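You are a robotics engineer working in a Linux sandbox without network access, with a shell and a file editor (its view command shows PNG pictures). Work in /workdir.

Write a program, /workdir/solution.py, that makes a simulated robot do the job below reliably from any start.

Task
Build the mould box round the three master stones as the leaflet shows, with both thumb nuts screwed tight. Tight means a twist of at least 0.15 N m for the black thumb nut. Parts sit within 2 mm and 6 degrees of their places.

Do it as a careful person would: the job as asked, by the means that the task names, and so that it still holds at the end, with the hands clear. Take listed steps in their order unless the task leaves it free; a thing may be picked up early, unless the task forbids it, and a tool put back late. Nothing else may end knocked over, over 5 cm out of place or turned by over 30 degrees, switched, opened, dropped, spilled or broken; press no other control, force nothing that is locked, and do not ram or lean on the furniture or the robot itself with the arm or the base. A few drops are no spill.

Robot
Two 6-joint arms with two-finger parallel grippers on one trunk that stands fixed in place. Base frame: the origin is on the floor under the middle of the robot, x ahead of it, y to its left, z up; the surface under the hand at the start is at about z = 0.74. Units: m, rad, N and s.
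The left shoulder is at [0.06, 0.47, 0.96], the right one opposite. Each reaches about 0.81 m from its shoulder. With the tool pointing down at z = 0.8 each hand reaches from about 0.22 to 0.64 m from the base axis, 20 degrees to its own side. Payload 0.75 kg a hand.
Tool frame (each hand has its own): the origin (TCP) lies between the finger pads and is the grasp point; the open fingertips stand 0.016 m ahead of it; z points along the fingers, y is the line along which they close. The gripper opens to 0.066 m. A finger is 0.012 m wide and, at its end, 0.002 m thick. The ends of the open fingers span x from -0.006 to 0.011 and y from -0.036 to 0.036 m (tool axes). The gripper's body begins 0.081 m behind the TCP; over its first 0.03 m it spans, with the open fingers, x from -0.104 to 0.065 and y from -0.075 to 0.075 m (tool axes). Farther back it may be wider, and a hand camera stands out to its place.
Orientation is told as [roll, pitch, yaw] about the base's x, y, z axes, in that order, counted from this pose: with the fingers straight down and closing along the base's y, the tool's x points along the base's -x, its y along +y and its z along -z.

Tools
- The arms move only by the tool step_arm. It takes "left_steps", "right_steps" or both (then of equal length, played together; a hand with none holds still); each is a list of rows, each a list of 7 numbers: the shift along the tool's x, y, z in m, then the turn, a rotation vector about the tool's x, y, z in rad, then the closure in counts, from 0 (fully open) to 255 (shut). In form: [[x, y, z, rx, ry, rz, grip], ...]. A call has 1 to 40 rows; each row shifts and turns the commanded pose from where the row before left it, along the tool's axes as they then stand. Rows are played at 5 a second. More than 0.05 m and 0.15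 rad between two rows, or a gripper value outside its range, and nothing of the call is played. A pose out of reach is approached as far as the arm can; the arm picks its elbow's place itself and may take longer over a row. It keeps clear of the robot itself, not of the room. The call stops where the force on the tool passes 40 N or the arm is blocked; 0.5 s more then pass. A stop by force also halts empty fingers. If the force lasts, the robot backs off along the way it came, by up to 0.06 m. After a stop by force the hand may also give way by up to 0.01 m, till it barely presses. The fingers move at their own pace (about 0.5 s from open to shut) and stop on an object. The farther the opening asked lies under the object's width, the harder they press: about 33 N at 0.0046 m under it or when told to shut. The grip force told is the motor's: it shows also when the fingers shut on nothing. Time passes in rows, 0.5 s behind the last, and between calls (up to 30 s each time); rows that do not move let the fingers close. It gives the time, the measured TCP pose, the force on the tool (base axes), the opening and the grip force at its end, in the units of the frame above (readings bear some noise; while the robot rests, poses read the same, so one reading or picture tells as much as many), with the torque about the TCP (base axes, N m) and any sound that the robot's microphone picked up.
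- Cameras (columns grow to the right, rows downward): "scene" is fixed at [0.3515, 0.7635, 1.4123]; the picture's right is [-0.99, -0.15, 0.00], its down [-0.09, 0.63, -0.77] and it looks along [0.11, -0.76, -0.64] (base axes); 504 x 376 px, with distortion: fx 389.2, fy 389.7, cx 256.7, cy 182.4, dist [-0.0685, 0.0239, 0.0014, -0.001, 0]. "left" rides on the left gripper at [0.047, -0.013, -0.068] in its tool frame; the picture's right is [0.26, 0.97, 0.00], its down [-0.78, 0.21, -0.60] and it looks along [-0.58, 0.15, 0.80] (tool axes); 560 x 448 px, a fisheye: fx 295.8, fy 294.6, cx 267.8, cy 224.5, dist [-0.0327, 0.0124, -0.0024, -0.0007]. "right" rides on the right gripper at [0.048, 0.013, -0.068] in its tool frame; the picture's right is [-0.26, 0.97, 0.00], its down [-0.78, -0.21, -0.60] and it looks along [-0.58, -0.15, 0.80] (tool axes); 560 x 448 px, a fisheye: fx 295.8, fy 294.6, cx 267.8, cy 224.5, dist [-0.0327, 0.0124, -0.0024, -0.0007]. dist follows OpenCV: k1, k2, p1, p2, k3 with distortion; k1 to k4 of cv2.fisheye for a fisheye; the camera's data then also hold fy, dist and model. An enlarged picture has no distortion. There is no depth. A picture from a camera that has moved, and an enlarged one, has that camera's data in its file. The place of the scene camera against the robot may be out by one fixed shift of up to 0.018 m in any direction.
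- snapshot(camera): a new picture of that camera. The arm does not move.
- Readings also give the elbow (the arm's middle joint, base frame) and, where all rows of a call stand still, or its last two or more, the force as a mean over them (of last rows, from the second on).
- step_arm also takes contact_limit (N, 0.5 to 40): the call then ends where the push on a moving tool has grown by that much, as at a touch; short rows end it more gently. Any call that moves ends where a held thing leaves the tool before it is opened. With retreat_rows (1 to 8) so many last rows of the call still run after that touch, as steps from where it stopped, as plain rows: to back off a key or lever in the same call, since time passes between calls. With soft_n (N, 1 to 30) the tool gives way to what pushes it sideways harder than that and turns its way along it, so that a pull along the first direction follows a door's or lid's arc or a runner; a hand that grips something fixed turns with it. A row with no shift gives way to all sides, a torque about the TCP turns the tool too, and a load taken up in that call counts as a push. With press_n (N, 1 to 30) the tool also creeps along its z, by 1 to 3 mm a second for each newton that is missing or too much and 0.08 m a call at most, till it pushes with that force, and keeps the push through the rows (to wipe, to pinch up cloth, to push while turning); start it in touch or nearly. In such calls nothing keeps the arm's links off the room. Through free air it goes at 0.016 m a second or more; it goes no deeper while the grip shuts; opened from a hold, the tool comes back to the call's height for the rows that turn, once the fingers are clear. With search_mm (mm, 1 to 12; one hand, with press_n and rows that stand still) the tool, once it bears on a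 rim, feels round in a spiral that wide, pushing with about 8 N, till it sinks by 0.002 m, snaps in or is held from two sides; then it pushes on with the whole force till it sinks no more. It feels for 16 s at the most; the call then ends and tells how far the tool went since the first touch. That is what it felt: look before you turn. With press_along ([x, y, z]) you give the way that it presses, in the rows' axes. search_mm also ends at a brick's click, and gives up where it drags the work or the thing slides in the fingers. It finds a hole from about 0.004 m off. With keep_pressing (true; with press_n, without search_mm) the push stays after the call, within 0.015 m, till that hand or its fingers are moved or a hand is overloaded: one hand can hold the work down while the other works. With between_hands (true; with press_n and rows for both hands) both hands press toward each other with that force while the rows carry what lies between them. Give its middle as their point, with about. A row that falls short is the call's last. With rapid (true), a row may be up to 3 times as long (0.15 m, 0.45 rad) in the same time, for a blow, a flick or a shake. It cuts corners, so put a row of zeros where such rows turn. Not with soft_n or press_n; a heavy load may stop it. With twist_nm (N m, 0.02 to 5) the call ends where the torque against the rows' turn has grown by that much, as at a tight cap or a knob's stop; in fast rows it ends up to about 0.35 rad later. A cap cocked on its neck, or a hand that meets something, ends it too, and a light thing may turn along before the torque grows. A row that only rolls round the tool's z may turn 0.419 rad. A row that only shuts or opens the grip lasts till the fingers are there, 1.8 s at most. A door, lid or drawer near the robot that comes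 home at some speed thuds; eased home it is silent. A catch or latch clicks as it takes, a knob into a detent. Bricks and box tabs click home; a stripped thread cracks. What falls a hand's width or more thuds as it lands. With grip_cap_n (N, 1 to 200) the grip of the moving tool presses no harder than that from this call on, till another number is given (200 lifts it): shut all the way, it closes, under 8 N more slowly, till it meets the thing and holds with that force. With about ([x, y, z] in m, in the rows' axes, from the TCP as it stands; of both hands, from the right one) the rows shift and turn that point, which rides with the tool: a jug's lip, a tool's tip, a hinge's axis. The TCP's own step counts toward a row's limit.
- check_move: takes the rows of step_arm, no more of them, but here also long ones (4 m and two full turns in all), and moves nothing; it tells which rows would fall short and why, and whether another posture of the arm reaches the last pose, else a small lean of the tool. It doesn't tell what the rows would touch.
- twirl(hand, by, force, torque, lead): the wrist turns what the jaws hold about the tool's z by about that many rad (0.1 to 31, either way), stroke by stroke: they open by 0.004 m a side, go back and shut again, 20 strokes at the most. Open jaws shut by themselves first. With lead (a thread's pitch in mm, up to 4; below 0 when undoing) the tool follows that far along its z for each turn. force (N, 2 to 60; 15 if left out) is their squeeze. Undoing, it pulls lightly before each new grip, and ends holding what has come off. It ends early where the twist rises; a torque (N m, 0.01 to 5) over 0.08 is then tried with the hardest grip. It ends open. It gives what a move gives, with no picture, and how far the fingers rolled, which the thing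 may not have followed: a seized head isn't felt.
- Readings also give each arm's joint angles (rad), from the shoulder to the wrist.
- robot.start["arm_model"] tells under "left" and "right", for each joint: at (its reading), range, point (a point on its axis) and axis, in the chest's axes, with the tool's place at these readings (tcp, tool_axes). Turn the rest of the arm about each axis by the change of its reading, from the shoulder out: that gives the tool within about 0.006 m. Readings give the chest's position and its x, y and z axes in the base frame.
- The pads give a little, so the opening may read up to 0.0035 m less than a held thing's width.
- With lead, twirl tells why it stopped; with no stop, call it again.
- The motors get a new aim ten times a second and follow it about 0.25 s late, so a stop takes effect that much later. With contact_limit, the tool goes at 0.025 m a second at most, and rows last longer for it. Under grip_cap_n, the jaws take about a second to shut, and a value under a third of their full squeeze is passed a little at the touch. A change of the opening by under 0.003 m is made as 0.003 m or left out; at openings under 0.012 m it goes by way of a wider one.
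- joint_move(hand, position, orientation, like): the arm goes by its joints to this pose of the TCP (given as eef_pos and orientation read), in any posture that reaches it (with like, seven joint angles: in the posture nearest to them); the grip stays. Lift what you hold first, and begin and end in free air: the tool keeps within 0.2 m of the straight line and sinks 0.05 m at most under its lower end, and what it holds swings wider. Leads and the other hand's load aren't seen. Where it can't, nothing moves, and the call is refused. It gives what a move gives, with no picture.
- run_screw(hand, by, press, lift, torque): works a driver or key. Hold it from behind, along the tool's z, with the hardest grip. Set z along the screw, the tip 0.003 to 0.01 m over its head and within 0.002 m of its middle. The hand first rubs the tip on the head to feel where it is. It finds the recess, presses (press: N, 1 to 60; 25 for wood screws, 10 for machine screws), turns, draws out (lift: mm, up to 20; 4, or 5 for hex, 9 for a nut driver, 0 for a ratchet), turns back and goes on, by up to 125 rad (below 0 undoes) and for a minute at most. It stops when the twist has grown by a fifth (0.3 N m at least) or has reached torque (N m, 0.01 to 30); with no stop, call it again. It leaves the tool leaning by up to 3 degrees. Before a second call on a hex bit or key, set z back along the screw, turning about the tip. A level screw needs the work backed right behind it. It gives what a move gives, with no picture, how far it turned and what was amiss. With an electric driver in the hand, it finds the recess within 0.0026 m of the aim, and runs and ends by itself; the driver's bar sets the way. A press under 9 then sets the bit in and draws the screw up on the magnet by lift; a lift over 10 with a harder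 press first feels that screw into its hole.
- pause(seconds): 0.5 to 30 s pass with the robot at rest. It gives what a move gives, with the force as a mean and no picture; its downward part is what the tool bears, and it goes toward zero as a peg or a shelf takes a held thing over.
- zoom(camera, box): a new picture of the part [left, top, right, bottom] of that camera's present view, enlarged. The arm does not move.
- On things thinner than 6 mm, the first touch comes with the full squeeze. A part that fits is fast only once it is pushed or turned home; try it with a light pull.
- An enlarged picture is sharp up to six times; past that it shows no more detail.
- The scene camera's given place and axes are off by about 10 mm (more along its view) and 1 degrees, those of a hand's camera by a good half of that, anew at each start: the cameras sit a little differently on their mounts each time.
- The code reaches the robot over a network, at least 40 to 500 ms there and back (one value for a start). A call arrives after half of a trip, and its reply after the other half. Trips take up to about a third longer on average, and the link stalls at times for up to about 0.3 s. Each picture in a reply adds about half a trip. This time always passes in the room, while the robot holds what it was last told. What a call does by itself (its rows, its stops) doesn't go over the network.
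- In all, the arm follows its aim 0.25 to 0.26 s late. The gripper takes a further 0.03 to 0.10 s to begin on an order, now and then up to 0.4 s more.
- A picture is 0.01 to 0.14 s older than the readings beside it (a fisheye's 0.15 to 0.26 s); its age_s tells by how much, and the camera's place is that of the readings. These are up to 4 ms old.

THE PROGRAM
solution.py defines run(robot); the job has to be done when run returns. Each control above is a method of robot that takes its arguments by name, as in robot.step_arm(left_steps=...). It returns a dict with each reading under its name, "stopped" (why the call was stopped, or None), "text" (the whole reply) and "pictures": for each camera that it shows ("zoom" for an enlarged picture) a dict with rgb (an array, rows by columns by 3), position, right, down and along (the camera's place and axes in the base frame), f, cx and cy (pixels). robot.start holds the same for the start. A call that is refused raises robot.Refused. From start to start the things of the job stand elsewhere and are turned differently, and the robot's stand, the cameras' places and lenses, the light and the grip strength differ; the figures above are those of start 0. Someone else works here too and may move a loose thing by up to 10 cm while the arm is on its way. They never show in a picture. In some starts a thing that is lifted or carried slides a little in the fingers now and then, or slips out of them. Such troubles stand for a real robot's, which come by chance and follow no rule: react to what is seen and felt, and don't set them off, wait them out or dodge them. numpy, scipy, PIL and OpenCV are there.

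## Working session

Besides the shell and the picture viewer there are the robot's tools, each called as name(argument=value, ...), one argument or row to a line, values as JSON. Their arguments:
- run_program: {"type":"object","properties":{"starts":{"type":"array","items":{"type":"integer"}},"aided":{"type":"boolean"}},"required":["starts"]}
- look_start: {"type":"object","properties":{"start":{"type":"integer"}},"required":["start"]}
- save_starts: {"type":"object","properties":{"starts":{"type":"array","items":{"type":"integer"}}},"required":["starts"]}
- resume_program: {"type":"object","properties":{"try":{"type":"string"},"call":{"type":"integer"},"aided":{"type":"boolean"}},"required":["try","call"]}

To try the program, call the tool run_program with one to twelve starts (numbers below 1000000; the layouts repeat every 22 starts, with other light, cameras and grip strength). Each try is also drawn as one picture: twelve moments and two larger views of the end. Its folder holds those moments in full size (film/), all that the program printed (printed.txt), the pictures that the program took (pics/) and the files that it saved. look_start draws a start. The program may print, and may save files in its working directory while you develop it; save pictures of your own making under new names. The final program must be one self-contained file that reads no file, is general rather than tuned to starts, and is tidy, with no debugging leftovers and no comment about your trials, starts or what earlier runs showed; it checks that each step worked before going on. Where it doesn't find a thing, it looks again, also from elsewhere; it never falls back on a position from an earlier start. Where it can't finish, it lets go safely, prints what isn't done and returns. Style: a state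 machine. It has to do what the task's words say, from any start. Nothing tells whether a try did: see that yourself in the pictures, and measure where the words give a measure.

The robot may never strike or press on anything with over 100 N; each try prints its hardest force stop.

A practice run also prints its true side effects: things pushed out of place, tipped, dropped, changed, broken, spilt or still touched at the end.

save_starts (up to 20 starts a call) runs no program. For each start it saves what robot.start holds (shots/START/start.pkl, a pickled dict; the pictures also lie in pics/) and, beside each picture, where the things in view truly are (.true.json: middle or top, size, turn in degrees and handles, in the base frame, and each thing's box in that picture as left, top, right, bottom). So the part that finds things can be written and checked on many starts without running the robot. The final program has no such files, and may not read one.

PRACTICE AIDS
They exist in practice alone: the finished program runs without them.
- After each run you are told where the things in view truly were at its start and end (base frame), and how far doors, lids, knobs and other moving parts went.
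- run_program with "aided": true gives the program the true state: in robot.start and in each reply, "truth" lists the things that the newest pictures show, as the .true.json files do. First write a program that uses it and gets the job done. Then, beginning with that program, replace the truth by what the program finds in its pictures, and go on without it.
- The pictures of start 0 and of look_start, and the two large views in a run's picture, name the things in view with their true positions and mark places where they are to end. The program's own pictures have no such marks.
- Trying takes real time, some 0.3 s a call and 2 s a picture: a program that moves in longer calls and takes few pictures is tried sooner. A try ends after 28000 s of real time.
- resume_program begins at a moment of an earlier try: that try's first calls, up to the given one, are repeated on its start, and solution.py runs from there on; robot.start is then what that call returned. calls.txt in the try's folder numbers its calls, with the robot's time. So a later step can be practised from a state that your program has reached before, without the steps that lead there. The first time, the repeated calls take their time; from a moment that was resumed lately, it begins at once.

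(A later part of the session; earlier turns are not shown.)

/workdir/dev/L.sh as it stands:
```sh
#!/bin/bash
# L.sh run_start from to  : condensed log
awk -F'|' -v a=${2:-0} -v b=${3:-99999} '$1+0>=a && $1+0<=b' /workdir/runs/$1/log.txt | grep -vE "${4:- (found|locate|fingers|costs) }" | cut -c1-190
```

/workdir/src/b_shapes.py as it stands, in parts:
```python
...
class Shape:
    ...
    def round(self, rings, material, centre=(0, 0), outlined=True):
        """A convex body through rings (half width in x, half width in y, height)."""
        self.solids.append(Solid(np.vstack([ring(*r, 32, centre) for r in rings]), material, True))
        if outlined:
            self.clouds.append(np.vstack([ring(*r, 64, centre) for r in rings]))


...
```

```bash
cd /workdir; dev/L.sh 026_start5 366 445 ' (found|locate|fingers|costs|settle) ' | cut -c1-150 | sed 's/foot.top/ft/; s/ base .*//' 
```

```text
366|576 gauge [-0.0 -0.0 0.0 0.2 -0.3 0.2] 0.61 [-0.4 0.1 -0.2 0.2 -0.7 0.0] 0.62
366|576    TRUE [-1.0 -42.0 26.0] est-true [4.1 0.3 -2.0] ft [3.0 49.0] tilt 1
366|576 INSERT 5 [3.1 0.7 2.3] [2.4 -0.9 1.5 -0.4 -0.6 -0.3]
366|576 == release real 722
369|580 sight cross wall [-0.0 -1.0 0.6 0.2 -1.6 -0.1] 0.72
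369|580    TRUE [-1.0 -41.0 22.0] est-true [1.7 -0.8 1.1] ft [0.0 45.0] tilt 0
369|580 VERIFY cross wall 3 [1.2 -1.4 2.7] 1.57
369|580 == choose real 728
369|580 == approach real 729
369|580 leg right cross wall <560.9 -190.2 771.5 tilt0/0 yaw1> to cross wall 3 <-15.4 0.0 22.1 tilt150/0 yaw180> 11.07
372|585 sight cross wall [0.1 -0.9 -2.1 0.2 -1.2 0.3] 0.52
372|585    TRUE [43.0 -204.0 7.0] est-true [3.7 -1.1 -1.6] ft [-15.0 30.0] tilt 0
372|585 == grasp real 733
374|589 close in [-0.2 -0.8 0.2 -0.2 0.0 -0.1]
375|590 width 5.40
377|590 gauge [0.2 -0.5 -1.3 -0.7 0.3 -0.0] 0.41 [1.2 -0.3 -1.9 -1.3 1.6 1.2] 0.40
377|590    TRUE [43.0 -205.0 8.0] est-true [3.5 -0.6 -2.8] ft [-15.0 30.0] tilt 1
380|593 gauge [-0.2 -0.2 0.2 0.5 -0.3 -0.5] 0.55 [-0.8 -0.0 -0.2 0.4 -1.0 -0.7] 0.55
380|593    TRUE [44.0 -204.0 59.0] est-true [3.0 -1.2 -1.9] ft [36.0 82.0] tilt 1
380|593 == carry real 747
382|599 == insert real 751
384|599 gauge [-0.2 0.2 -0.1 0.1 -0.2 -0.1] 0.54 [-0.6 0.3 -0.4 0.1 -0.6 -0.3] 0.54
384|599    TRUE [-2.0 -41.0 88.0] est-true [3.5 -1.2 -2.7] ft [63.0 113.0] tilt 2
384|599 INSERT 0 [1.7 62.7 62.9] [0.8 -1.4 62.8 -0.2 -0.1 -0.0]
390|605 gauge [-0.1 -0.1 -0.0 0.2 -0.0 -0.1] 0.56 [0.0 0.5 -0.3 -1.0 0.2 0.8] 0.57
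390|605    TRUE [-3.0 -39.0 74.0] est-true [4.0 -0.5 -2.1] ft [49.0 99.0] tilt 2
390|605 INSERT 1 [1.6 49.2 49.6] [0.2 1.3 49.4 0.1 0.1 -0.2]
395|613   feel 0 [0.7 44.4 44.6]
396|617   feel 1.20 [1.0 42.4 43.0]
397|621   feel 2.20 [1.1 43.4 43.6]
399|621 gauge [0.3 -0.1 -0.1 0.2 -1.0 0.5] 0.57 [-1.3 0.9 -1.2 -0.9 -2.8 0.3] 0.57
399|621    TRUE [-3.0 -40.0 69.0] est-true [3.9 0.9 -0.8] ft [46.0 92.0] tilt 1
399|621 INSERT 2 [2.6 41.9 49.4] [0.1 1.6 45.7 1.2 -2.9 -0.1]
402|626   feel 0 [1.8 46.7 47.7]
403|630   feel 1.20 [0.5 43.1 43.2]
404|633   feel 2.20 [0.4 43.0 43.0]
406|633 gauge [0.0 -0.4 0.7 0.4 -1.5 0.5] 0.53 [0.2 -0.2 0.0 0.1 -2.7 0.2] 0.59
406|633    TRUE [-3.0 -41.0 68.0] est-true [3.4 0.6 -2.1] ft [45.0 90.0] tilt 0
406|633 INSERT 3 [1.1 39.9 46.9] [-0.3 0.3 43.4 0.1 -2.7 -0.3]
409|639   feel 0 [1.3 45.6 46.1]
410|642   feel 1.20 [0.5 42.5 42.7]
411|646   feel 2.20 [0.6 42.6 42.6]
413|646 gauge [-0.0 -0.3 0.4 0.2 -0.8 0.6] 0.53 [0.0 0.1 -0.4 -0.2 -2.5 0.2] 0.58
413|646    TRUE [-3.0 -41.0 67.0] est-true [4.0 0.3 -1.3] ft [45.0 90.0] tilt 0
413|646 INSERT 4 [1.5 39.9 46.5] [0.3 0.1 43.2 0.6 -2.5 -0.2]
418|654   feel 0 [2.0 44.4 44.8]
419|658   feel 1.20 [1.7 42.3 42.4]
421|658 gauge [-0.1 0.1 0.1 -0.4 -0.7 0.7] 0.55 [-4.6 -0.3 1.2 0.7 -2.9 -0.4] 0.52
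421|658    TRUE [-3.0 -40.0 68.0] est-true [3.4 0.8 -2.9] ft [45.0 90.0] tilt 0
421|658 INSERT 5 [2.3 41.7 43.5] [-0.3 1.6 42.6 0.8 -0.7 -0.3]
426|666   feel 0 [0.6 43.0 43.2]
427|670   feel 1.20 [1.4 42.1 42.1]
429|670 gauge [-0.1 -0.1 0.1 0.1 -0.3 0.1] 0.52 [-3.3 -0.1 0.8 0.2 -1.7 -0.4] 0.52
429|670    TRUE [-4.0 -40.0 68.0] est-true [7.3 0.2 -2.7] ft [45.0 90.0] tilt 1
429|670 INSERT 6 [3.6 40.6 45.0] [2.5 1.0 42.8 -0.2 -1.7 0.6]
434|678   feel 0 [0.7 44.4 44.4]
435|682   feel 1.20 [1.3 41.8 42.2]
437|682 gauge [-0.1 -0.2 0.1 0.3 -0.3 0.2] 0.50 [-2.0 -0.3 0.6 0.5 -1.3 -0.3] 0.51
437|682    TRUE [-7.0 -40.0 68.0] est-true [9.2 0.2 -3.0] ft [45.0 90.0] tilt 1
437|682 INSERT 7 [2.3 40.6 44.4] [1.4 1.0 42.5 -0.5 -1.5 0.2]
441|689   feel 0 [1.0 44.2 44.2]
442|693   feel 1.20 [1.1 41.5 41.7]
442|693 SETBACK the cross wall doesn't go in
442|693 == recover real 942
443|695 == carry real 946
445|698 == insert real 949
```

```bash
cd /workdir; f() { dev/L.sh 026_start$1 $2 $3 ' (found|locate|fingers|costs|settle|gauge|feel|close|==|width) ' | sed 's/foot.top/ft/; s/ base .*//' | awk '/TRUE/{t=$0; sub(/.*TRUE/,"",t); next} {print substr($0,1,70), t}' | head -$4; echo; }; f 3 2187 2270 13; f 3 3983 4060 13; f 4 603 690 13; f 7 5016 5100 12; f 7 5322 5400 12
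```

```text
2187|3461 leg right cross wall <557.0 -244.1 770.6 tilt0/-126 yaw-0> t 
2190|3466 sight cross wall [-0.8 -0.9 -0.9 0.2 0.3 0.4] 0.45 
2202|3479 INSERT 0 [1.3 61.8 62.0] [-0.9 0.8 61.9 -0.3 0.1 -0.2]  [-1.0 -41.0 89.0] est-true [0.2 1.0 -4.6] ft [65.0 112.0] tilt 1
2208|3485 INSERT 1 [1.4 48.8 49.4] [0.7 0.9 49.1 -0.0 -0.2 0.2]  [1.0 -41.0 75.0] est-true [-0.2 1.2 -3.4] ft [51.0 98.0] tilt 1
2216|3497 INSERT 2 [1.1 40.8 40.8] [0.1 -0.5 40.8 -0.2 -0.0 -0.4]  [0.0 -42.0 66.0] est-true [0.2 0.8 -2.7] ft [43.0 89.0] tilt 1
2221|3502 INSERT 3 [0.8 24.3 24.5] [0.4 -0.5 24.4 0.1 0.1 -0.2]  [0.0 -42.0 50.0] est-true [0.5 0.8 -3.1] ft [27.0 73.0] tilt 1
2225|3512   home [5.8 16.3 19.6]  [0.0 -42.0 50.0] est-true [0.5 0.8 -3.1] ft [27.0 73.0] tilt 1
2227|3512 INSERT 4 [2.0 17.1 20.3] [0.2 1.4 18.7 -0.2 -1.2 -0.4]  [1.0 -40.0 44.0] est-true [-0.7 0.7 -2.8] ft [19.0 68.0] tilt 1
2230|3518   home [4.3 15.5 18.2]  [1.0 -40.0 44.0] est-true [-0.7 0.7 -2.8] ft [19.0 68.0] tilt 1
2232|3518 INSERT 5 [5.2 13.0 19.8] [3.8 1.6 16.4 -0.2 -2.6 -0.2]  [3.0 -40.0 43.0] est-true [0.9 0.9 -4.1] ft [16.0 69.0] tilt 3
2233|3521   home [4.0 13.1 15.7]  [3.0 -40.0 43.0] est-true [0.9 0.9 -4.1] ft [16.0 69.0] tilt 3
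2235|3521 INSERT 6 [1.0 10.2 19.6] [-1.8 0.5 14.8 0.5 -3.6 -0.2]  [1.0 -40.0 42.0] est-true [-2.6 -0.3 -4.7] ft [14.0 69.0] tilt 4
2236|3524   home [2.9 13.6 15.7]  [1.0 -40.0 42.0] est-true [-2.6 -0.3 -4.7] ft [14.0 69.0] tilt 4

3983|6326 leg right cross wall <556.8 -246.0 770.5 tilt1/85 yaw-1> to  
3986|6330 sight cross wall [-0.7 0.9 0.3 0.6 -0.0 0.2] 0.47 
3997|6340 INSERT 0 [0.6 62.2 62.9] [0.1 0.4 62.5 -0.3 -0.3 -0.2]  [1.0 -123.0 85.0] est-true [-0.8 0.5 0.0] ft [63.0 108.0] tilt 0
4003|6346 INSERT 1 [0.9 47.6 48.0] [-0.3 -0.6 47.8 -0.3 0.1 -0.1]  [0.0 -124.0 71.0] est-true [-0.2 0.6 -0.7] ft [47.0 94.0] tilt 1
4010|6354 INSERT 2 [0.7 39.9 40.7] [-0.1 -0.3 40.3 -0.2 0.3 0.2]  [0.0 -124.0 64.0] est-true [0.1 0.8 -1.2] ft [40.0 87.0] tilt 1
4014|6357 INSERT 3 [5.7 22.7 24.1] [5.5 -0.2 23.4 0.4 -0.5 0.1]  [0.0 -123.0 47.0] est-true [5.6 -0.1 -1.1] ft [25.0 70.0] tilt 1
4023|6372 INSERT 4 [0.6 19.7 20.4] [-0.2 -0.3 20.1 -0.2 -0.2 -0.1]  [-5.0 -123.0 45.0] est-true [4.9 -0.2 -2.4] ft [23.0 68.0] tilt 0
4031|6390   home [5.2 17.5 21.0]  [-5.0 -123.0 45.0] est-true [4.9 -0.2 -2.4] ft [23.0 68.0] tilt 0
4033|6390 INSERT 5 [3.3 16.7 21.2] [2.5 0.5 19.0 0.3 -1.7 0.0]  [-2.0 -123.0 45.0] est-true [4.6 0.6 -3.5] ft [23.0 68.0] tilt 0
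4040|6404   home [5.8 16.4 19.7]  [-2.0 -123.0 45.0] est-true [4.6 0.6 -3.5] ft [23.0 68.0] tilt 0
4042|6404 INSERT 6 [4.2 15.9 19.5] [3.6 0.5 17.7 0.4 -1.4 -0.1]  [-3.1 -122.0 45.0] est-true [6.8 -0.5 -4.8] ft [23.0 68.0] tilt 0
4043|6407   home [5.2 16.1 19.2]  [-3.1 -122.0 45.0] est-true [6.8 -0.5 -4.8] ft [23.0 68.0] tilt 0
4045|6407 INSERT 7 [4.1 16.0 19.0] [3.5 0.4 17.5 0.4 -1.1 -0.2]  [-3.1 -122.0 45.0] est-true [6.8 -0.6 -5.0] ft [22.0 68.0] tilt 0

603|1114 sight cross wall [-0.0 -1.2 0.5 -1.0 -0.4 -0.2] 0.58 
603|1114 VERIFY cross wall 3 [1.8 -0.1 1.0] 1.12  [-0.7 -41.0 22.0] est-true [1.1 -0.6 1.0] ft [0.0 45.0] tilt 0
603|1114 leg right cross wall <508.0 -289.4 771.5 tilt0/0 yaw0> to cro  [-0.7 -41.0 22.0] est-true [1.1 -0.6 1.0] ft [0.0 45.0] tilt 0
606|1121 sight cross wall [-0.4 -1.1 -1.2 -2.4 0.8 -0.1] 0.78  [-0.7 -41.0 22.0] est-true [1.1 -0.6 1.0] ft [0.0 45.0] tilt 0
618|1137 INSERT 0 [1.6 62.7 62.8] [-1.2 -0.7 62.7 -0.2 0.0 -0.2]  [-6.2 -123.9 85.0] est-true [5.5 0.6 0.2] ft [57.0 113.0] tilt 4
624|1145 INSERT 1 [0.7 48.0 48.0] [-0.5 0.1 48.0 -0.2 0.0 0.4]  [-6.1 -122.9 70.0] est-true [6.1 0.4 0.5] ft [42.0 98.0] tilt 4
630|1156 INSERT 2 [2.3 37.5 40.1] [-1.9 -0.1 38.8 -0.1 1.0 0.2]  [-7.1 -122.9 61.0] est-true [5.7 0.3 0.3] ft [33.0 90.0] tilt 5
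636|1164 INSERT 3 [0.7 25.0 25.9] [0.5 0.0 25.5 -0.3 -0.3 -0.2]  [-4.1 -122.9 49.0] est-true [5.1 0.4 -1.0] ft [22.0 75.0] tilt 3
644|1180 INSERT 4 [2.3 20.9 29.0] [0.6 0.9 24.9 0.7 -3.1 -0.1]  [-3.1 -123.0 45.0] est-true [4.2 1.3 2.4] ft [23.0 68.0] tilt 0
653|1198 INSERT 5 [1.5 21.5 24.8] [0.8 0.6 23.1 -0.4 -1.3 -0.2]  [-1.1 -122.0 45.0] est-true [2.5 -0.0 0.6] ft [22.0 68.0] tilt 1
662|1216 INSERT 6 [2.2 22.3 25.3] [1.6 -0.3 23.8 -0.3 -1.2 -0.2]  [-2.1 -123.0 45.0] est-true [4.3 0.1 1.3] ft [23.0 68.0] tilt 0
671|1234 INSERT 7 [3.0 21.4 31.0] [1.3 -0.1 26.1 0.3 -3.7 0.4]  [-4.1 -122.9 45.0] est-true [6.0 0.2 3.6] ft [23.0 68.0] tilt 0
677|1250 SETBACK the cross wall doesn't go in  [-4.1 -122.9 45.0] est-true [6.0 0.2 3.6] ft [23.0 68.0] tilt 0

5016|8389 leg right cross wall <508.1 -242.0 769.5 tilt1/-179 yaw0> to 
5019|8395 sight cross wall [0.0 -0.2 -0.5 0.2 -0.4 0.2] 0.48 
5030|8410 INSERT 0 [1.7 61.2 61.4] [-1.6 0.3 61.3 -0.4 0.1 0.4]  [-11.0 42.0 88.0] est-true [9.7 0.0 -4.2] ft [64.0 111.0] tilt 1
5036|8417 INSERT 1 [1.0 48.9 49.4] [0.6 0.7 49.2 0.1 -0.2 0.1]  [-9.0 42.0 75.0] est-true [9.9 0.5 -3.3] ft [52.0 99.0] tilt 1
5043|8425 INSERT 2 [1.1 39.8 40.0] [-0.6 -0.5 39.9 -0.3 -0.1 0.3]  [-10.0 41.0 66.0] est-true [9.7 0.3 -3.6] ft [42.0 90.0] tilt 1
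5049|8432 INSERT 3 [2.9 19.1 44.6] [2.2 1.5 31.5 0.0 9.8 -0.4]  [-8.0 43.0 58.0] est-true [10.6 0.3 -4.0] ft [22.0 95.0] tilt 11
5056|8441 INSERT 4 [5.1 31.5 34.6] [-4.3 -1.7 33.1 -0.3 1.2 0.1]  [-13.0 41.0 60.0] est-true [9.1 -0.9 -4.4] ft [35.0 84.0] tilt 2
5062|8448 INSERT 5 [2.3 24.5 24.9] [-1.2 -0.8 24.7 -0.1 -0.2 -0.9]  [-8.0 42.0 51.0] est-true [7.1 -1.0 -3.8] ft [28.0 74.0] tilt 0
5066|8456   home [5.7 17.4 21.3]  [-8.0 42.0 51.0] est-true [7.1 -1.0 -3.8] ft [28.0 74.0] tilt 0
5068|8456 INSERT 6 [1.4 18.1 19.7] [0.9 0.1 18.9 -0.4 -0.6 -0.6]  [-5.0 42.0 45.0] est-true [6.2 -0.2 -3.6] ft [23.0 68.0] tilt 0
5069|8459   home [6.5 17.6 21.4]  [-5.0 42.0 45.0] est-true [6.2 -0.2 -3.6] ft [23.0 68.0] tilt 0
5071|8459 INSERT 7 [3.3 18.1 20.2] [2.7 0.0 19.2 -0.9 -0.8 -0.7]  [-3.0 42.0 45.0] est-true [6.0 -0.3 -3.3] ft [23.0 68.0] tilt 0

5322|8944 leg left cross wall <470.7 -18.2 787.2 tilt1/168 yaw0> to cr 
5327|8958 sight cross wall [0.0 0.2 0.0 0.2 -0.3 -0.1] 0.68 
5338|8970 INSERT 0 [1.7 64.0 64.3] [1.4 0.8 64.1 -0.1 -0.1 -0.1]  [-1.0 42.0 85.0] est-true [2.7 0.6 1.6] ft [62.0 109.0] tilt 1
5344|8976 INSERT 1 [1.2 46.3 47.2] [-1.1 0.4 46.7 -0.5 0.4 0.1]  [-2.0 41.0 69.0] est-true [1.3 1.1 0.2] ft [45.0 93.0] tilt 1
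5353|8993 INSERT 2 [3.1 43.8 47.4] [2.5 -0.2 45.6 0.8 -1.4 -0.5]  [1.0 41.0 68.0] est-true [1.8 0.5 0.1] ft [45.0 90.0] tilt 1
5361|9007 INSERT 3 [2.7 43.7 47.0] [2.0 0.7 45.4 0.1 -1.3 -0.1]  [1.0 42.0 68.0] est-true [1.3 0.4 -0.1] ft [45.0 90.0] tilt 0
5370|9023 INSERT 4 [2.1 43.8 46.3] [1.2 -1.3 45.0 -0.0 -0.9 0.1]  [0.0 39.0 68.0] est-true [1.5 1.5 -0.5] ft [45.0 90.0] tilt 0
5379|9039 INSERT 5 [2.5 43.7 46.8] [1.6 -1.0 45.2 -0.1 -1.2 -0.3]  [1.0 40.0 67.0] est-true [0.9 0.8 0.7] ft [45.0 90.0] tilt 0
5386|9051 INSERT 6 [3.0 43.2 47.7] [2.2 0.1 45.4 0.8 -1.7 -0.0]  [1.0 41.0 68.0] est-true [1.6 0.8 -0.1] ft [45.0 90.0] tilt 0
5395|9067 INSERT 7 [3.2 43.2 46.8] [2.3 -1.1 45.0 -0.6 -1.4 0.1]  [1.0 39.0 68.0] est-true [1.7 1.6 -0.5] ft [45.0 90.0] tilt 1
5400|9080 SETBACK the cross wall doesn't go in  [1.0 39.0 68.0] est-true [1.7 1.6 -0.5] ft [45.0 90.0] tilt 1
```

```bash
cd /workdir; cat src/c_vision.py; sed -n 1,123p src/a_math.py | grep -E "^def |^[A-Z]" ; cat dev/replay.py dev/rp.py
```

```text
# ---------------------------------------------------------------- pictures


class View:
    """One picture with its lens, and the pose of its camera as far as it is known."""

    def __init__(self, picture, cam=None):
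        self.rgb = np.asarray(picture["rgb"]).astype(np.float32)
        self.height, self.width = self.rgb.shape[:2]
        self.focal = np.array([picture["f"], picture.get("fy", picture["f"])], float)
        self.centre = np.array([picture["cx"], picture["cy"]], float)
        self.fisheye = picture.get("model") == "fisheye"
        self.dist = np.asarray(picture.get("dist", np.zeros(5)), float)
        axes = np.array([picture["right"], picture["down"], picture["along"]], float).T
        self.told = pose(picture["position"], orthonormal(axes))
        self.cam = self.told if cam is None else cam
        blank = (self.rgb.max(2) < 1).astype(np.uint8)
        blank = cv2.morphologyEx(blank, cv2.MORPH_OPEN, np.ones((5, 5), np.uint8))
        self.blind = cv2.dilate(blank, np.ones((9, 9), np.uint8)) > 0

    def project(self, points):
        x, y, z = apply(inv(self.cam), points).T
        k = self.dist
        if self.fisheye:
            r = np.hypot(x, y) + 1e-12
            angle = np.minimum(np.arctan2(r, z), 1.7)
            a = angle ** 2
            scale = angle * (1 + a * (k[0] + a * (k[1] + a * (k[2] + a * k[3])))) / r
            return np.stack([x * scale, y * scale], -1) * self.focal + self.centre
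        z = np.maximum(z, 1e-4)
        x, y = x / z, y / z
        a = np.minimum(x * x + y * y, 2.0)
        scale = 1 + a * (k[0] + a * (k[1] + a * k[4]))
        u = x * scale + 2 * k[2] * x * y + k[3] * (a + 2 * x * x)
        v = y * scale + 2 * k[3] * x * y + k[2] * (a + 2 * y * y)
        return np.stack([u, v], -1) * self.focal + self.centre

    def rays(self, pixels):
        """Unit directions, in the base frame, of the given pixels."""
        K = np.array([[self.focal[0], 0, self.centre[0]], [0, self.focal[1], self.centre[1]], [0, 0, 1]])
        pixels = np.asarray(pixels, float).reshape(-1, 1, 2)
        undistort = cv2.fisheye.undistortPoints if self.fisheye else cv2.undistortPoints
        flat = undistort(pixels, K, self.dist).reshape(-1, 2)
        return unit(np.c_[flat, np.ones(len(flat))]) @ self.cam[:3, :3].T

    def on_level(self, pixels, z):
        """Where the pixels' rays meet the level z."""
        rays, eye = self.rays(pixels), self.cam[:3, 3]
        return eye + rays * ((z - eye[2]) / np.minimum(rays[:, 2], -1e-3))[:, None]

    def shows(self, pixels, border=3):
        u, v = pixels.T
        inside = (u > border) & (u < self.width - 1 - border) & (v > border) & (v < self.height - 1 - border)
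        inside[inside] = ~self.blind[v[inside].astype(int), u[inside].astype(int)]
        return inside

    def sample(self, pixels):
        pixels = pixels.astype(np.float32)
        return cv2.remap(self.rgb, pixels[..., 0], pixels[..., 1], cv2.INTER_LINEAR, borderMode=cv2.BORDER_REPLICATE)

    @cached_property
    def tones(self):
        """Logarithms of brightness, red over green and blue over green."""
        return features(np.log(cv2.GaussianBlur(self.rgb, (0, 0), 0.8) + 6))

    def tones_at(self, points):
        """Tones where the points show, and which of them do."""
        pixels = self.project(points)
        shown = self.shows(pixels)
        u, v = np.where(shown[:, None], np.round(pixels), 0).astype(int).T
        return self.tones[v, u], shown


def cast(eye, rays, things):
    """First hit of each ray: its distance, its material and how far its face looks up."""
    depth = np.where(rays[:, 2] < -1e-3, (TABLE_Z - 0.02 - eye[2]) / np.minimum(rays[:, 2], -1e-3), 9.0)
    material = np.full(len(rays), TABLE)
    upward = np.ones(len(rays))
    for thing in things:
        R = thing.T[:3, :3]
        origin, local = (eye - thing.T[:3, 3]) @ R, rays @ R
        for solid in thing.shape.solids:
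            offset = solid.middle - origin
            along = local @ offset
            near = np.flatnonzero(offset @ offset - np.maximum(along, 0) ** 2 < solid.radius ** 2)
            if not len(near):
                continue
            slope = local[near] @ solid.normals.T
            with np.errstate(divide="ignore", invalid="ignore"):
                meet = (solid.levels - solid.normals @ origin) / slope
            entries = np.where(slope < 0, meet, -np.inf)
            face = entries.argmax(1)
            enter = entries[np.arange(len(near)), face]
            hit = (enter < np.where(slope >= 0, meet, np.inf).min(1)) & (enter > 0) & (enter < depth[near])
            depth[near[hit]] = enter[hit]
            material[near[hit]] = solid.material
            upward[near[hit]] = solid.normals[face[hit]] @ R[2]
    return depth, material, upward


def outline(points, eye):
    """Points and tangents along the outline of a convex cloud as seen from the eye."""
    ahead = unit(points.mean(0) - eye)
    across = unit(np.cross(ahead, X if abs(ahead[0]) < 0.8 else Y))
    offsets = points - eye
    flat = offsets @ np.c_[across, np.cross(ahead, across)] / np.maximum(offsets @ ahead, 1e-4)[:, None]
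    corners = points[cv2.convexHull(flat.astype(np.float32), returnPoints=False).ravel()]
    return polyline(corners, closed=True)


def features(change):
    """Relative changes of red, green and blue as changes of brightness and two hues."""
    red, green, blue = np.moveaxis(change, -1, 0)
    return np.stack([(red + green + blue) / 3, red - green, blue - green], -1)


class Edges:
    """The edges of some things that a view should show, with the colour step due across each."""

    def __init__(self, view, things, scene, spacing):
        eye = view.cam[:3, 3]
        points, tangents, marks, owner = [], [], [], []
        for index, thing in enumerate(things):
            shape, local_eye = thing.shape, apply(inv(thing.T), eye)
            groups = [(shape.points, shape.tangents, shape.marks)]
            for cloud in shape.clouds:
                p, t = outline(cloud, local_eye)
                groups.append((p, t, np.zeros_like(p)))
            for p, t, m in groups:
                points.append(apply(thing.T, p))
                tangents.append(t @ thing.T[:3, :3].T)
                marks.append(m @ thing.T[:3, :3].T)
                owner.append(np.full(len(p), index))
        points, tangents, marks, owner = map(np.concatenate, (points, tangents, marks, owner))
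        pixels = view.project(points)
        along = view.project(points + tangents * 0.1) - pixels
        length = np.linalg.norm(along, axis=1) * 10
        steps = np.floor(np.cumsum(np.minimum(length, spacing)) / spacing + 1e-6)
        keep = view.shows(pixels) & (np.diff(steps, prepend=-1) > 0) & (length > 1e-3)
        self.count = 0
        if not keep.any():
            return
        points, marks, owner, pixels, along = points[keep], marks[keep], owner[keep], pixels[keep], unit(along[keep])
        normal = along[:, ::-1] * [1, -1]
        rays = np.concatenate([unit(points - eye), view.rays(pixels - normal * 1.5), view.rays(pixels + normal * 1.5)])
        depth, material, upward = (a.reshape(3, -1) for a in cast(eye, rays, scene))
        distance = np.linalg.norm(points - eye, axis=1)
        step = LOOKS[material[2]] - LOOKS[material[1]]
        step[:, 0] += SHADE * (np.maximum(upward[2], 0) - np.maximum(upward[1], 0))
        side = np.sign(((view.project(points + marks * 1e-4) - pixels) * normal).sum(1))
        marked = marks.any(1) & (material[1] == material[2])
        step[marked, 0] = -0.5 * side[marked]
        unsure = ~marked & (material[1] != material[2]) & (upward[1:].min(0) < 0.7)
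        seen = (depth[0] > distance - 2.5 * MM) & (depth[1:].min(0) > distance - 12 * MM)
        seen &= (material != UNKNOWN).all(0) & (np.linalg.norm(step * TRUST, axis=1) > 0.12)
        self.count = int(seen.sum())
        self.points, self.owner, self.pixels = points[seen], owner[seen], pixels[seen]
        self.normal, self.along, self.step = normal[seen], along[seen], step[seen]
        self.unsure = unsure[seen]
        self.gradient = np.stack([((view.project(self.points + axis * 1e-5) - self.pixels) * self.normal).sum(1)
                                  for axis in np.eye(3)], -1) / 1e-5

    def jacobian(self, pivot):
        """Pixels that each edge moves across itself for a twist of the things about the pivot."""
        return np.c_[self.gradient, np.cross(self.points - pivot, self.gradient)]

    def profile(self, view, reach, pitch):
        """How well the picture shows the due step, from 0 to 1, at offsets across each edge."""
        offsets = np.arange(-np.ceil(reach / pitch), np.ceil(reach / pitch) + 1) * pitch
        pixels = self.pixels[:, None] + self.normal[:, None] * offsets[None, :, None]
        colour = sum(view.sample(pixels + self.along[:, None] * k) for k in (-1.5, 0, 1.5)) / 3 + 10
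        slope = gaussian_filter1d(colour, max(0.7 / pitch, 0.7), axis=1, order=1, mode="nearest") / pitch
        level = gaussian_filter1d(colour, 5 / pitch, axis=1, mode="nearest")
        change = features(slope / level) * TRUST * 3.2
        strength = 0
        for shading in (-SHADE_DOUBT, SHADE_DOUBT):
            due = (self.step + shading * self.unsure[:, None] * X) * TRUST
            size = np.linalg.norm(due, axis=1)[:, None]
            match = np.einsum("nsc,nc->ns", change, due) / size
            fitting = np.maximum(match, 0) ** 2 / (np.linalg.norm(change, axis=2) + 0.02)
            strength = np.maximum(strength, fitting / (0.06 + 0.25 * size))
        strength *= view.shows(pixels.reshape(-1, 2), 1).reshape(strength.shape)
        return offsets, strength


def peaks(offsets, strength):
    """The three clearest steps along each profile: their offsets and their weights."""
    left, middle, right = strength[:, :-2], strength[:, 1:-1], strength[:, 2:]
    height = np.where((middle >= left) & (middle > right), middle, 0)
    order = np.argsort(-height, axis=1)[:, :4]
    left, middle, right, height = (np.take_along_axis(a, order, 1) for a in (left, middle, right, height))
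    fine = 0.5 * (left - right) / np.minimum(left - 2 * middle + right, -1e-9)
    place = offsets[order + 1] + np.clip(fine, -0.5, 0.5) * (offsets[1] - offsets[0])
    weight = height ** 2 / (height ** 2 + 0.5) * (height / (height[:, :1] + 1e-9)) ** 0.5
    return place, weight


def settle(J, place, weight, mean, cov, start, widths, noise):
    """Pulls the edges to the steps near them, within narrowing widths, against a Gaussian prior."""
    prior, x = np.linalg.inv(cov), start
    for width in widths:
        miss = place - (J @ x)[:, None]
        pull = weight * np.exp(-0.5 * (miss / width) ** 2)
        share = pull / (pull.sum(1, keepdims=True) + 0.15)
        w = share.sum(1) / max(noise, 1.5 * width) ** 2
        aim = (share * place).sum(1) / (share.sum(1) + 1e-9)
        info = J.T @ (J * w[:, None])
        x = np.linalg.solve(info + prior, J.T @ (w * aim) + prior @ mean)
    return x, info, pull.max(1)


class Fit:
    """Outcome of laying things' edges on a picture: the twist that does it, and how sure it is."""

    def __init__(self, twist, info=None, support=(), edges=None):
        self.twist, self.edges, self.support = twist, edges, np.asarray(support)
        self.info = np.zeros((6, 6)) if info is None else info
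        self.count = len(self.support)
        self.score = float(self.support.mean()) if self.count else 0.0


EDGE_NOISE = 2.0


def fit_edges(view, things, carried, fixed, pivot, cov, spacing=5.0):
    """Finds the twist about the pivot that lays the things' edges on the picture's.

    The things in `carried` move along and those in `fixed` stay; both only hide edges.
    """
    twist, now = np.zeros(6), cov
    random = np.random.default_rng(0)
    result = Fit(twist)
    for round_ in range(6):
        motion = nudged(pose(pivot), twist) @ pose(-pivot)
        movers = [Thing(t.shape, motion @ t.T) for t in things]
        scene = movers + [Thing(t.shape, motion @ t.T) for t in carried] + list(fixed)
        edges = Edges(view, movers, scene, spacing)
        if edges.count < 8:
            return Fit(twist)
        J = edges.jacobian(pivot + twist[:3])
        wander = np.percentile(np.sqrt(np.einsum("ni,ij,nj->n", J, now, J)), 85)
        reach = float(np.clip(3 * wander + 4, 6, 70))
        place, weight = peaks(*edges.profile(view, reach, 0.5 if reach < 12 else 1.0))
        starts = [np.zeros(6)]
        width = float(np.clip(wander / 3, 1.5, 7))
        if wander > 2.5:
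            guesses = random.multivariate_normal(np.zeros(6), now * 1.5, 1500, method="eigh")
            few = slice(None, None, max(1, edges.count // 200))
            miss = place[few] - (guesses @ J[few].T)[:, :, None]
            merit = (weight[few] / (1 + (miss / width) ** 2)).max(2).sum(1)
            starts += list(guesses[np.argsort(-merit)[:10]])
        final = 0.8 if wander < 12 else 1.5
        widths = np.r_[np.geomspace(width * 1.3, final, 8), final, final]
        best = None
        for start in starts:
            x, info, support = settle(J, place, weight, -twist, cov, start, widths, EDGE_NOISE)
            total = twist + x
            merit = support.sum() - total @ np.linalg.solve(cov, total) * max(0.3, edges.count / 400)
            if best is None or merit > best[0]:
                best = merit, x, info, support
        _, x, info, support = best
        twist = between(pose(pivot), nudged(nudged(pose(pivot), twist), x))
        result = Fit(twist, info, support, edges)
        moved = float(np.abs(J @ x).max())
        if moved < 0.7 and reach < 12:
            break
        now = np.linalg.inv(np.linalg.inv(now) * 4 + info / (1 + moved ** 2))
    return result

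X, Y, Z = np.eye(3)
MM = 1e-3
DEG = np.pi / 180
TOOL_DOWN = np.diag([-1.0, 1.0, -1.0])
def rot(vector):
def rotvec(matrix):
def about(i, j, angle):
def pose(position=(0, 0, 0), rotation=None):
def inv(T):
def apply(T, points):
def shifted(T, shift):
def nudged(T, twist):
def between(A, B):
def unit(v):
def norm(v):
def skew(v):
def lever(arm):
def spread(shift, turn):
def turned(cov, R):
def heading(v):
def wrap(angle, period=2 * np.pi):
def tilt_of(T):
def orthonormal(M):
def ramp(value, easy, limit):
exec(open('/workdir/dev/load.py').read())
class Replay(Counter):
    Refused=RuntimeError
    def __init__(s,run):
        s.dir=glob.glob('/workdir/runs/%s*'%run)[0]; s.r={}
        f=open(s.dir+'/replies.pkl','rb')
        while True:
            try: c,n,kw,r=pickle.load(f)
            except EOFError: break
            s.r[c]=(n,kw,r)
        pc=[c for c in s.r if s.r[c][2]['pictures']]; fs=sorted(glob.glob(s.dir+'/pics/*.png'),key=lambda f:int(f.split('/')[-1].split('_')[0]))
        s.pic=dict(zip(pc,fs[-len(pc):]))
    def reply(s,c):
        n,kw,r=s.r[c]; r=dict(r); r['pictures']={k:dict(v,rgb=cv2.imread(s.pic[c])[...,::-1]) for k,v in r['pictures'].items()}
        return r
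    def __getattr__(s,name):
        def call(**kw):
            Dev.call+=1; assert s.r[Dev.call][0]==name,(Dev.call,name,s.r[Dev.call][0]); return s.reply(Dev.call)
        return call
    def job(s,call,state=''):
        Dev.call=call; return restore(sorted(glob.glob(s.dir+'/ck/%04d_*%s*'%(call,state)))[0],s)[0]
    def skip(s,job):
        while s.r[Dev.call+1][0] not in('snapshot','zoom'): Dev.call+=1; job.rig.take(s.r[Dev.call][2])
KEPT=[]
def keep(view,fit): KEPT.append(draw(view,fit.edges,fit.support))
import pickle,sys,glob,re
d=glob.glob('/workdir/runs/%s*'%sys.argv[1])[0]; want=eval('['+sys.argv[2]+']'); pat=sys.argv[3] if len(sys.argv)>3 else '.'
f=open(d+'/replies.pkl','rb')
while True:
    try: c,n,kw,r=pickle.load(f)
    except EOFError: break
    if c in want: print('--',c,n,{k:(len(v) if isinstance(v,list) and len(v)>4 else v) for k,v in kw.items()}); print('\n'.join(l for l in r['text'].splitlines() if re.search(pat,l) and not l.startswith('chest')))
```

```bash
cd /workdir; ls runs/026_start0/film runs/026_start0 | head -40; python - <<'E'
import cv2,glob,numpy as np
ims=[cv2.imread(sorted(glob.glob('/workdir/shots/%d/pics/*scene.png'%s))[0]) for s in (0,3,6,9,12,15)]
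cv2.imwrite('/workdir/pics/m1.png',np.vstack([np.hstack(ims[:3]),np.hstack(ims[3:])]))
import pickle
for s in range(20):
    p=pickle.load(open('/workdir/shots/%d/start.pkl'%s,'rb'))['pictures']['scene']; print(s,np.round(p['position'],3),np.round(p['along'],2),round(p['f']),p['rgb'].shape,end=' | ')
E
```

```text
runs/026_start0:
calls.txt
ck
film
film.png
log.txt
ov
pics
printed.txt
replies.pkl
solution.py

runs/026_start0/film:
00_0s.png
01_49s.png
02_105s.png
03_173s.png
04_273s.png
05_435s.png
06_667s.png
07_824s.png
08_1022s.png
09_1259s.png
10_1552s.png
11_1833s.png
0 [0.352 0.764 1.412] [ 0.11 -0.76 -0.64] 389 (376, 504, 3) | 1 [-0.325  1.025  2.01 ] [ 0.39 -0.62 -0.68] 478 (376, 504, 3) | 2 [0.378 0.658 1.342] [ 0.07 -0.79 -0.6 ] 376 (376, 504, 3) | 3 [0.33  0.688 1.457] [ 0.18 -0.69 -0.7 ] 375 (376, 504, 3) | 4 [ 0.099 -0.472  1.596] [ 0.36  0.46 -0.82] 354 (376, 504, 3) | 5 [0.114 0.492 1.604] [ 0.3  -0.52 -0.8 ] 389 (376, 504, 3) | 6 [0.038 0.515 1.905] [ 0.39 -0.46 -0.8 ] 478 (376, 504, 3) | 7 [0.196 0.686 1.522] [ 0.2  -0.66 -0.72] 386 (376, 504, 3) | 8 [0.378 0.652 1.444] [ 0.09 -0.73 -0.68] 373 (376, 504, 3) | 9 [0.036 0.709 1.213] [ 0.38 -0.79 -0.48] 478 (376, 504, 3) | 10 [-0.14   0.802  2.189] [ 0.31 -0.53 -0.79] 478 (376, 504, 3) | 11 [-0.094  0.363  1.595] [ 0.49 -0.39 -0.78] 418 (376, 504, 3) | 12 [0.021 0.897 2.172] [ 0.19 -0.55 -0.81] 478 (376, 504, 3) | 13 [-0.283 -0.602  1.388] [ 0.65  0.55 -0.52] 373 (376, 504, 3) | 14 [-0.326  1.023  1.824] [ 0.45 -0.67 -0.59] 478 (376, 504, 3) | 15 [-0.401  0.884  2.05 ] [ 0.46 -0.52 -0.72] 478 (376, 504, 3) | 16 [-0.021  0.818  2.115] [ 0.29 -0.58 -0.77] 478 (376, 504, 3) | 17 [0.116 0.679 1.366] [ 0.51 -0.63 -0.59] 416 (376, 504, 3) | 18 [-0.13  -0.47   2.082] [ 0.47  0.23 -0.85] 478 (376, 504, 3) | 19 [ 0.124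 -0.023  2.145] [ 0.21  0.03 -0.98] 478 (376, 504, 3) | 
```

View /workdir/pics/m1.png

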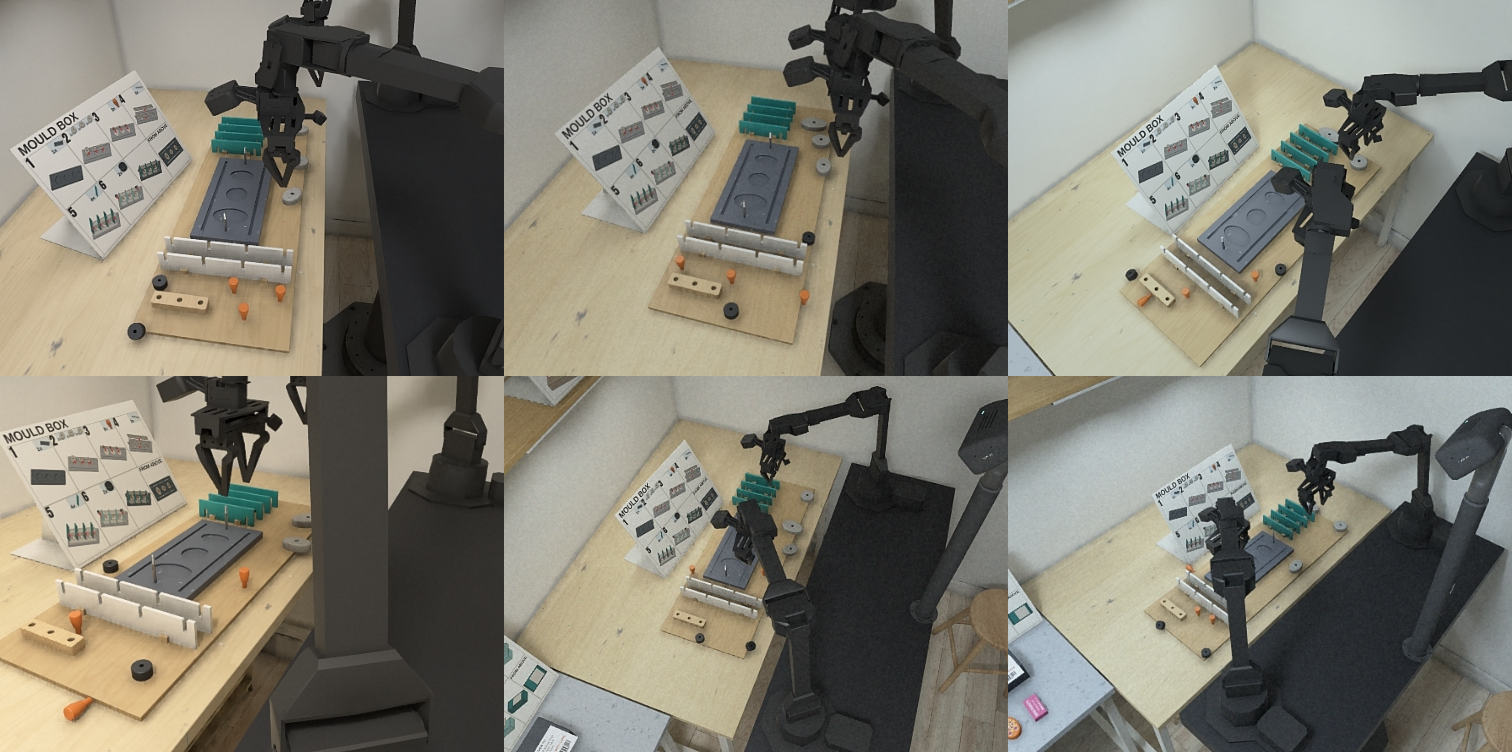

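```bash
cd /workdir; grep -l "left the tool" runs/*/log.txt | while read f; do grep -n "STOPPED.*left the tool" $f | cut -d'|' -f1 | cut -d: -f2 | while read c; do r=$(basename $(dirname $f)); echo "$r $c $(awk -F'|' -v c=$c '$1+0<=c && /== /{s=$2} $1+0<=c && / leg /{l=$2} END{print s, "|", substr(l,1,60)}' $f)"; done; done; echo; dev/L.sh 026_start7 400 425 ' (locate|fingers|costs|settle) ' | cut -c1-160;  dev/L.sh 026_start5 515 535 ' (locate|fingers|costs|settle) ' | cut -c1-160
```

```text
017_start7 347 541 == recover real 593 | 528 leg left long wall <445.9 262.5 774.0 tilt0/0 yaw0> to n
019_start1 60 138 == recover real 125 | 123 leg left long wall <444.4 262.2 774.0 tilt0/0 yaw0> to n
024_start0 206  | 
026_start1 51 99 == carry real 81 | 80 leg right oval stone <332.4 -396.0 756.9 tilt11/-89 yaw67
026_start5 91 146 == carry real 141 | 121 leg left oval stone <371.3 -105.6 757.3 tilt0/39 yaw-27>
026_start5 524 810 == grasp real 1132 | 796 leg right cross wall <562.0 -284.9 771.5 tilt0/0 yaw1> t
026_start7 413 673 == grasp real 713 | 668 leg right cross wall <508.1 -241.8 770.7 tilt0/163 yaw0>

402|664 sight cross wall [0.1 -0.2 -1.5 0.3 -0.5 0.0] 0.40
402|664    TRUE [42.0 -253.0 7.0] est-true [-0.6 -0.7 0.3] foot/top [-15.0 30.0] tilt 0 base [461.0 10.0] -90.00 est [463.4 11.7] 0.64
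402|664 == choose real 706
402|664 == search real 706
405|668 found cross wall <508.1 -241.8 770.7 tilt0/163 yaw0> 4.32
405|668 == choose real 709
405|668 == approach real 710
405|668 leg right cross wall <508.1 -241.8 770.7 tilt0/163 yaw0> to cross wall 3 <-25.1 0.0 22.4 tilt160/0 yaw180> 8.42
408|673 sight cross wall [-0.0 -0.2 -1.2 0.1 -0.3 -0.1] 0.47
408|673    TRUE [42.0 -253.0 7.0] est-true [-0.1 -1.3 -1.5] foot/top [-15.0 30.0] tilt 0 base [461.0 10.0] -90.00 est [463.4 11.7] 0.64
408|673 == grasp real 713
409|676 close in [-0.6 -0.2 0.0 0.0 0.1 0.1]
410|677 width 5.10
412|677 gauge [0.1 -1.0 -0.4 -0.6 0.4 0.2] 0.45 [0.4 -0.8 -1.6 -0.4 0.6 0.4] 0.40
412|677    TRUE [42.0 -253.0 8.0] est-true [0.0 -1.0 -3.0] foot/top [-15.0 30.0] tilt 0 base [461.0 10.0] -90.00 est [463.4 11.7] 0.64
413|680 STOPPED stopped in row 7 (right hand): the held thing left the tool; the commanded pose is now the measured one _elbow: [0.2092, -0.3728, 1.2089]
414|681 SETBACK the right arm was stopped
414|681 == recover real 726
416|684 == check_base real 729
419|690 found thumb nut <357.0 63.1 757.2 tilt0/116 yaw0> 3.60
419|690 found thumb nut <289.2 71.6 753.0 tilt30/177 yaw-1> 2.30
419|690 == choose real 733
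419|690 == approach real 734
419|690 leg right cross wall <507.9 -336.3 770.8 tilt0/71 yaw0> to cross wall 3 <-30.7 0.0 22.4 tilt170/0 yaw180> 8.52
422|696 sight cross wall [-0.3 0.1 -0.0 0.2 -0.3 0.0] 0.41
422|696    TRUE [42.0 -347.0 7.0] est-true [-2.5 -1.0 -0.2] foot/top [-15.0 30.0] tilt 0 base [461.0 10.0] -90.00 est [463.6 11.1] 0.78
422|696 == choose real 737
422|696 == search real 737
425|700 found cross wall <497.5 -336.3 771.5 tilt0/112 yaw0> 4.07
425|700 == choose real 741
425|700 == approach real 741
425|700 leg right cross wall <497.5 -336.3 771.5 tilt0/112 yaw0> to cross wall 3 <-30.7 0.0 22.4 tilt170/0 yaw180> 8.50
518|810 sight cross wall [-0.9 -0.3 -2.1 0.3 -1.4 0.2] 0.48
518|810    TRUE [43.0 -298.0 7.0] est-true [2.2 -1.5 -1.6] foot/top [-15.0 30.0] tilt 0 base [510.0 8.0] -90.00 est [512.5 13.7] 0.66
518|810 == grasp real 1132
520|813 close in [1.0 -0.5 2.1 -0.1 -0.3 -0.3]
521|814 width 5.00
523|814 gauge [0.2 -0.2 -0.5 -1.0 0.6 0.1] 0.42 [0.7 -0.1 -1.0 -0.9 1.3 0.3] 0.43
523|814    TRUE [43.0 -298.0 8.0] est-true [2.0 -1.8 -2.3] foot/top [-15.0 30.0] tilt 1 base [510.0 8.0] -90.00 est [512.5 13.7] 0.66
524|817 STOPPED stopped in row 6 (right hand): the held thing left the tool; the commanded pose is now the measured one : [0.236, -0.388, 1.1971]
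525|818 SETBACK the right arm was stopped
525|818 == recover real 1144
527|821 == check_base real 1145
530|826 == choose real 1149
530|826 == approach real 1150
530|826 leg right cross wall <561.1 -285.2 769.4 tilt1/-167 yaw1> to cross wall 3 <-25.1 0.0 22.4 tilt160/0 yaw180> 11.75
533|832 sight cross wall [-0.1 -0.5 -1.1 0.1 -0.2 0.1] 0.57
533|832    TRUE [41.0 -298.0 7.0] est-true [3.8 -2.2 -2.8] foot/top [-15.0 30.0] tilt 0 base [510.0 8.0] -90.00 est [512.9 13.9] 0.65
533|832 == grasp real 1153
534|835 close in [-0.3 0.6 -0.9 0.1 0.1 0.1]
535|836 width 5.40
```

```bash
cd /workdir; for a in "017_start7 338 352" "019_start1 52 66" "026_start1 44 52" "026_start5 84 92"; do dev/L.sh $a ' (locate|fingers|costs|settle|found|gauge) ' | sed 's/ base .*//' | cut -c1-170; echo; done; python dev/rp.py 026_start7 413 'right_eef_pos|^t:'; python dev/rp.py 026_start7 410 'right_eef_pos|^t:';  python dev/rp.py 026_start1 48,49,50,51 'right_eef_pos|^t:'
```

```text
338|523 INSERT 9 [1.6 0.1 0.2] [0.2 -1.2 0.2 0.0 -0.2 -0.3]
338|523 == release real 576
342|528 sight long wall [0.3 0.5 -0.5 -0.1 0.3 -0.2] 0.68
342|528 VERIFY far long wall [0.7 -0.8 -0.2] 0.37
342|528 == choose real 582
342|528 == approach real 582
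342|528 leg left long wall <445.9 262.5 774.0 tilt0/0 yaw0> to near long wall <1.3 0.0 24.4 tilt170/0 yaw180>
344|534 sight long wall [-1.3 -0.7 -1.3 -0.3 -0.2 -0.1] 0.64
344|534 == grasp real 585
345|537 grasp [-0.3 0.2 -0.8 0.1 0.2 0.2]
346|538 width 5.30
347|541 STOPPED stopped in row 6 (left hand): the held thing left the tool; the commanded pose is now the measured one _elbow: [-0.0089, -0.4861, 1.2582]
347|541 SETBACK the left arm was stopped
347|541 == recover real 593

55|123 sight long wall [0.2 0.4 -0.1 -0.2 0.4 0.0] 0.77
55|123    TRUE [56.0 -1.0 20.0] est-true [0.4 1.4 -0.1] foot/top [-5.0 45.0] tilt 0
55|123 VERIFY far long wall [0.3 -0.7 0.5] 0.49
55|123 == choose real 112
55|123 == approach real 112
55|123 leg left long wall <444.4 262.2 774.0 tilt0/0 yaw0> to near long wall <1.3 0.0 24.4 tilt170/0 yaw180>
57|131 sight long wall [-1.5 1.1 -0.9 -0.3 0.2 -0.2] 0.69
57|131    TRUE [-20.0 250.0 10.0] est-true [-0.7 0.8 -0.9] foot/top [-15.0 35.0] tilt 0
57|131 == grasp real 116
58|134 grasp [-0.4 -0.2 -1.0 0.1 0.0 0.0]
59|135 width 5.30
60|138 STOPPED stopped in row 8 (left hand): the held thing left the tool; the commanded pose is now the measured one lbow: [-0.008, -0.485, 1.2581]
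60|138 SETBACK the left arm was stopped
60|138 == recover real 125

44|91 sight oval stone [-0.1 0.1 0.3 0.5 0.4 0.2] 0.55
44|91    TRUE [-136.0 -406.0 -7.0] est-true [-0.9 -0.2 0.4] foot/top [-26.0 12.0] tilt 12
44|91 == grasp real 72
45|95 close in [0.4 1.2 -0.6 -0.0 -0.2 0.3]
46|97 width 52.40
49|99    TRUE [-133.0 -408.0 42.0] est-true [-1.4 -0.7 0.5] foot/top [23.0 61.0] tilt 12
49|99 == carry real 81
51|104 STOPPED stopped in row 9 (right hand): the held thing left the tool; the commanded pose is now the measured one ow: [0.1639, -0.4349, 1.2461]
52|106 SETBACK the right arm was stopped
52|106 == recover real 86

85|143 close in [-0.2 0.6 -1.8 0.1 0.1 0.1]
86|144 width 52.60
89|146    TRUE [-141.0 -117.0 44.0] est-true [-1.7 -0.9 1.6] foot/top [35.0 53.0] tilt 0
89|146 == carry real 141
91|150 STOPPED stopped in row 8 (left hand): the held thing left the tool; the commanded pose is now the measured one : [-0.0101, -0.4872, 1.257]
92|151 SETBACK the left arm was stopped
92|151 == recover real 144

-- 413 step_arm {'right_steps': 8}
t: 680.0
right_eef_pos: [0.48, -0.242, 0.8421]
-- 410 step_arm {'right_steps': [[0.0, 0.0, 0.0, 0.0, 0.0, 0.0, 255.0], [0.0, 0.0, 0.0, 0.0, 0.0, 0.0, 255.0]], 'grip_cap_n': 200}
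t: 677.0
right_eef_pos: [0.4807, -0.2428, 0.7914]
-- 48 joint_move {'hand': 'right', 'position': [0.5741994294012854, -0.3376204880682554, 0.9478790951660423], 'orientation': [0.020464863480292195, -0.009671078313925108, -0.44324046280683643]}
t: 82.0
right_eef_pos: [0.5724, -0.3385, 0.9327]
-- 49 step_arm {'right_steps': 29}
t: 88.4
right_eef_pos: [0.2901, -0.4365, 0.914]
-- 50 snapshot {'camera': 'right'}

-- 51 joint_move {'hand': 'right', 'position': [0.2914606284852397, -0.4363739705874664, 0.9171622660081777], 'orientation': [0.001601550196629331, -0.45024645064866764, 1.0527158328895456]}
t: 89.9
right_eef_pos: [0.2901, -0.4366, 0.914]
```

```bash
cd /workdir; ls runs/017_start7/film runs/019_start1/film | tr '\n' ' '; python - <<'E'
import cv2,glob,numpy as np
ims=[]
for r in ('017_start7','019_start1'):
    f=sorted(glob.glob('/workdir/runs/%s/film/*.png'%r))[-1]; i=cv2.imread(f); print(f,i.shape); ims.append(cv2.resize(i,None,fx=700/i.shape[1],fy=700/i.shape[1]))
cv2.imwrite('/workdir/pics/m1.png',np.hstack(ims))
E
```

```text
runs/017_start7/film: 00_0s.png 01_30s.png 02_63s.png 03_91s.png 04_119s.png 05_154s.png 06_181s.png 07_226s.png 08_286s.png 09_358s.png 10_451s.png 11_541s.png  runs/019_start1/film: 00_0s.png 01_14s.png 02_28s.png 03_33s.png 04_52s.png 05_63s.png 06_78s.png 07_96s.png 08_111s.png 09_117s.png 10_131s.png 11_138s.png /workdir/runs/017_start7/film/11_541s.png (400, 640, 3)
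/workdir/runs/019_start1/film/11_138s.png (400, 640, 3)
```

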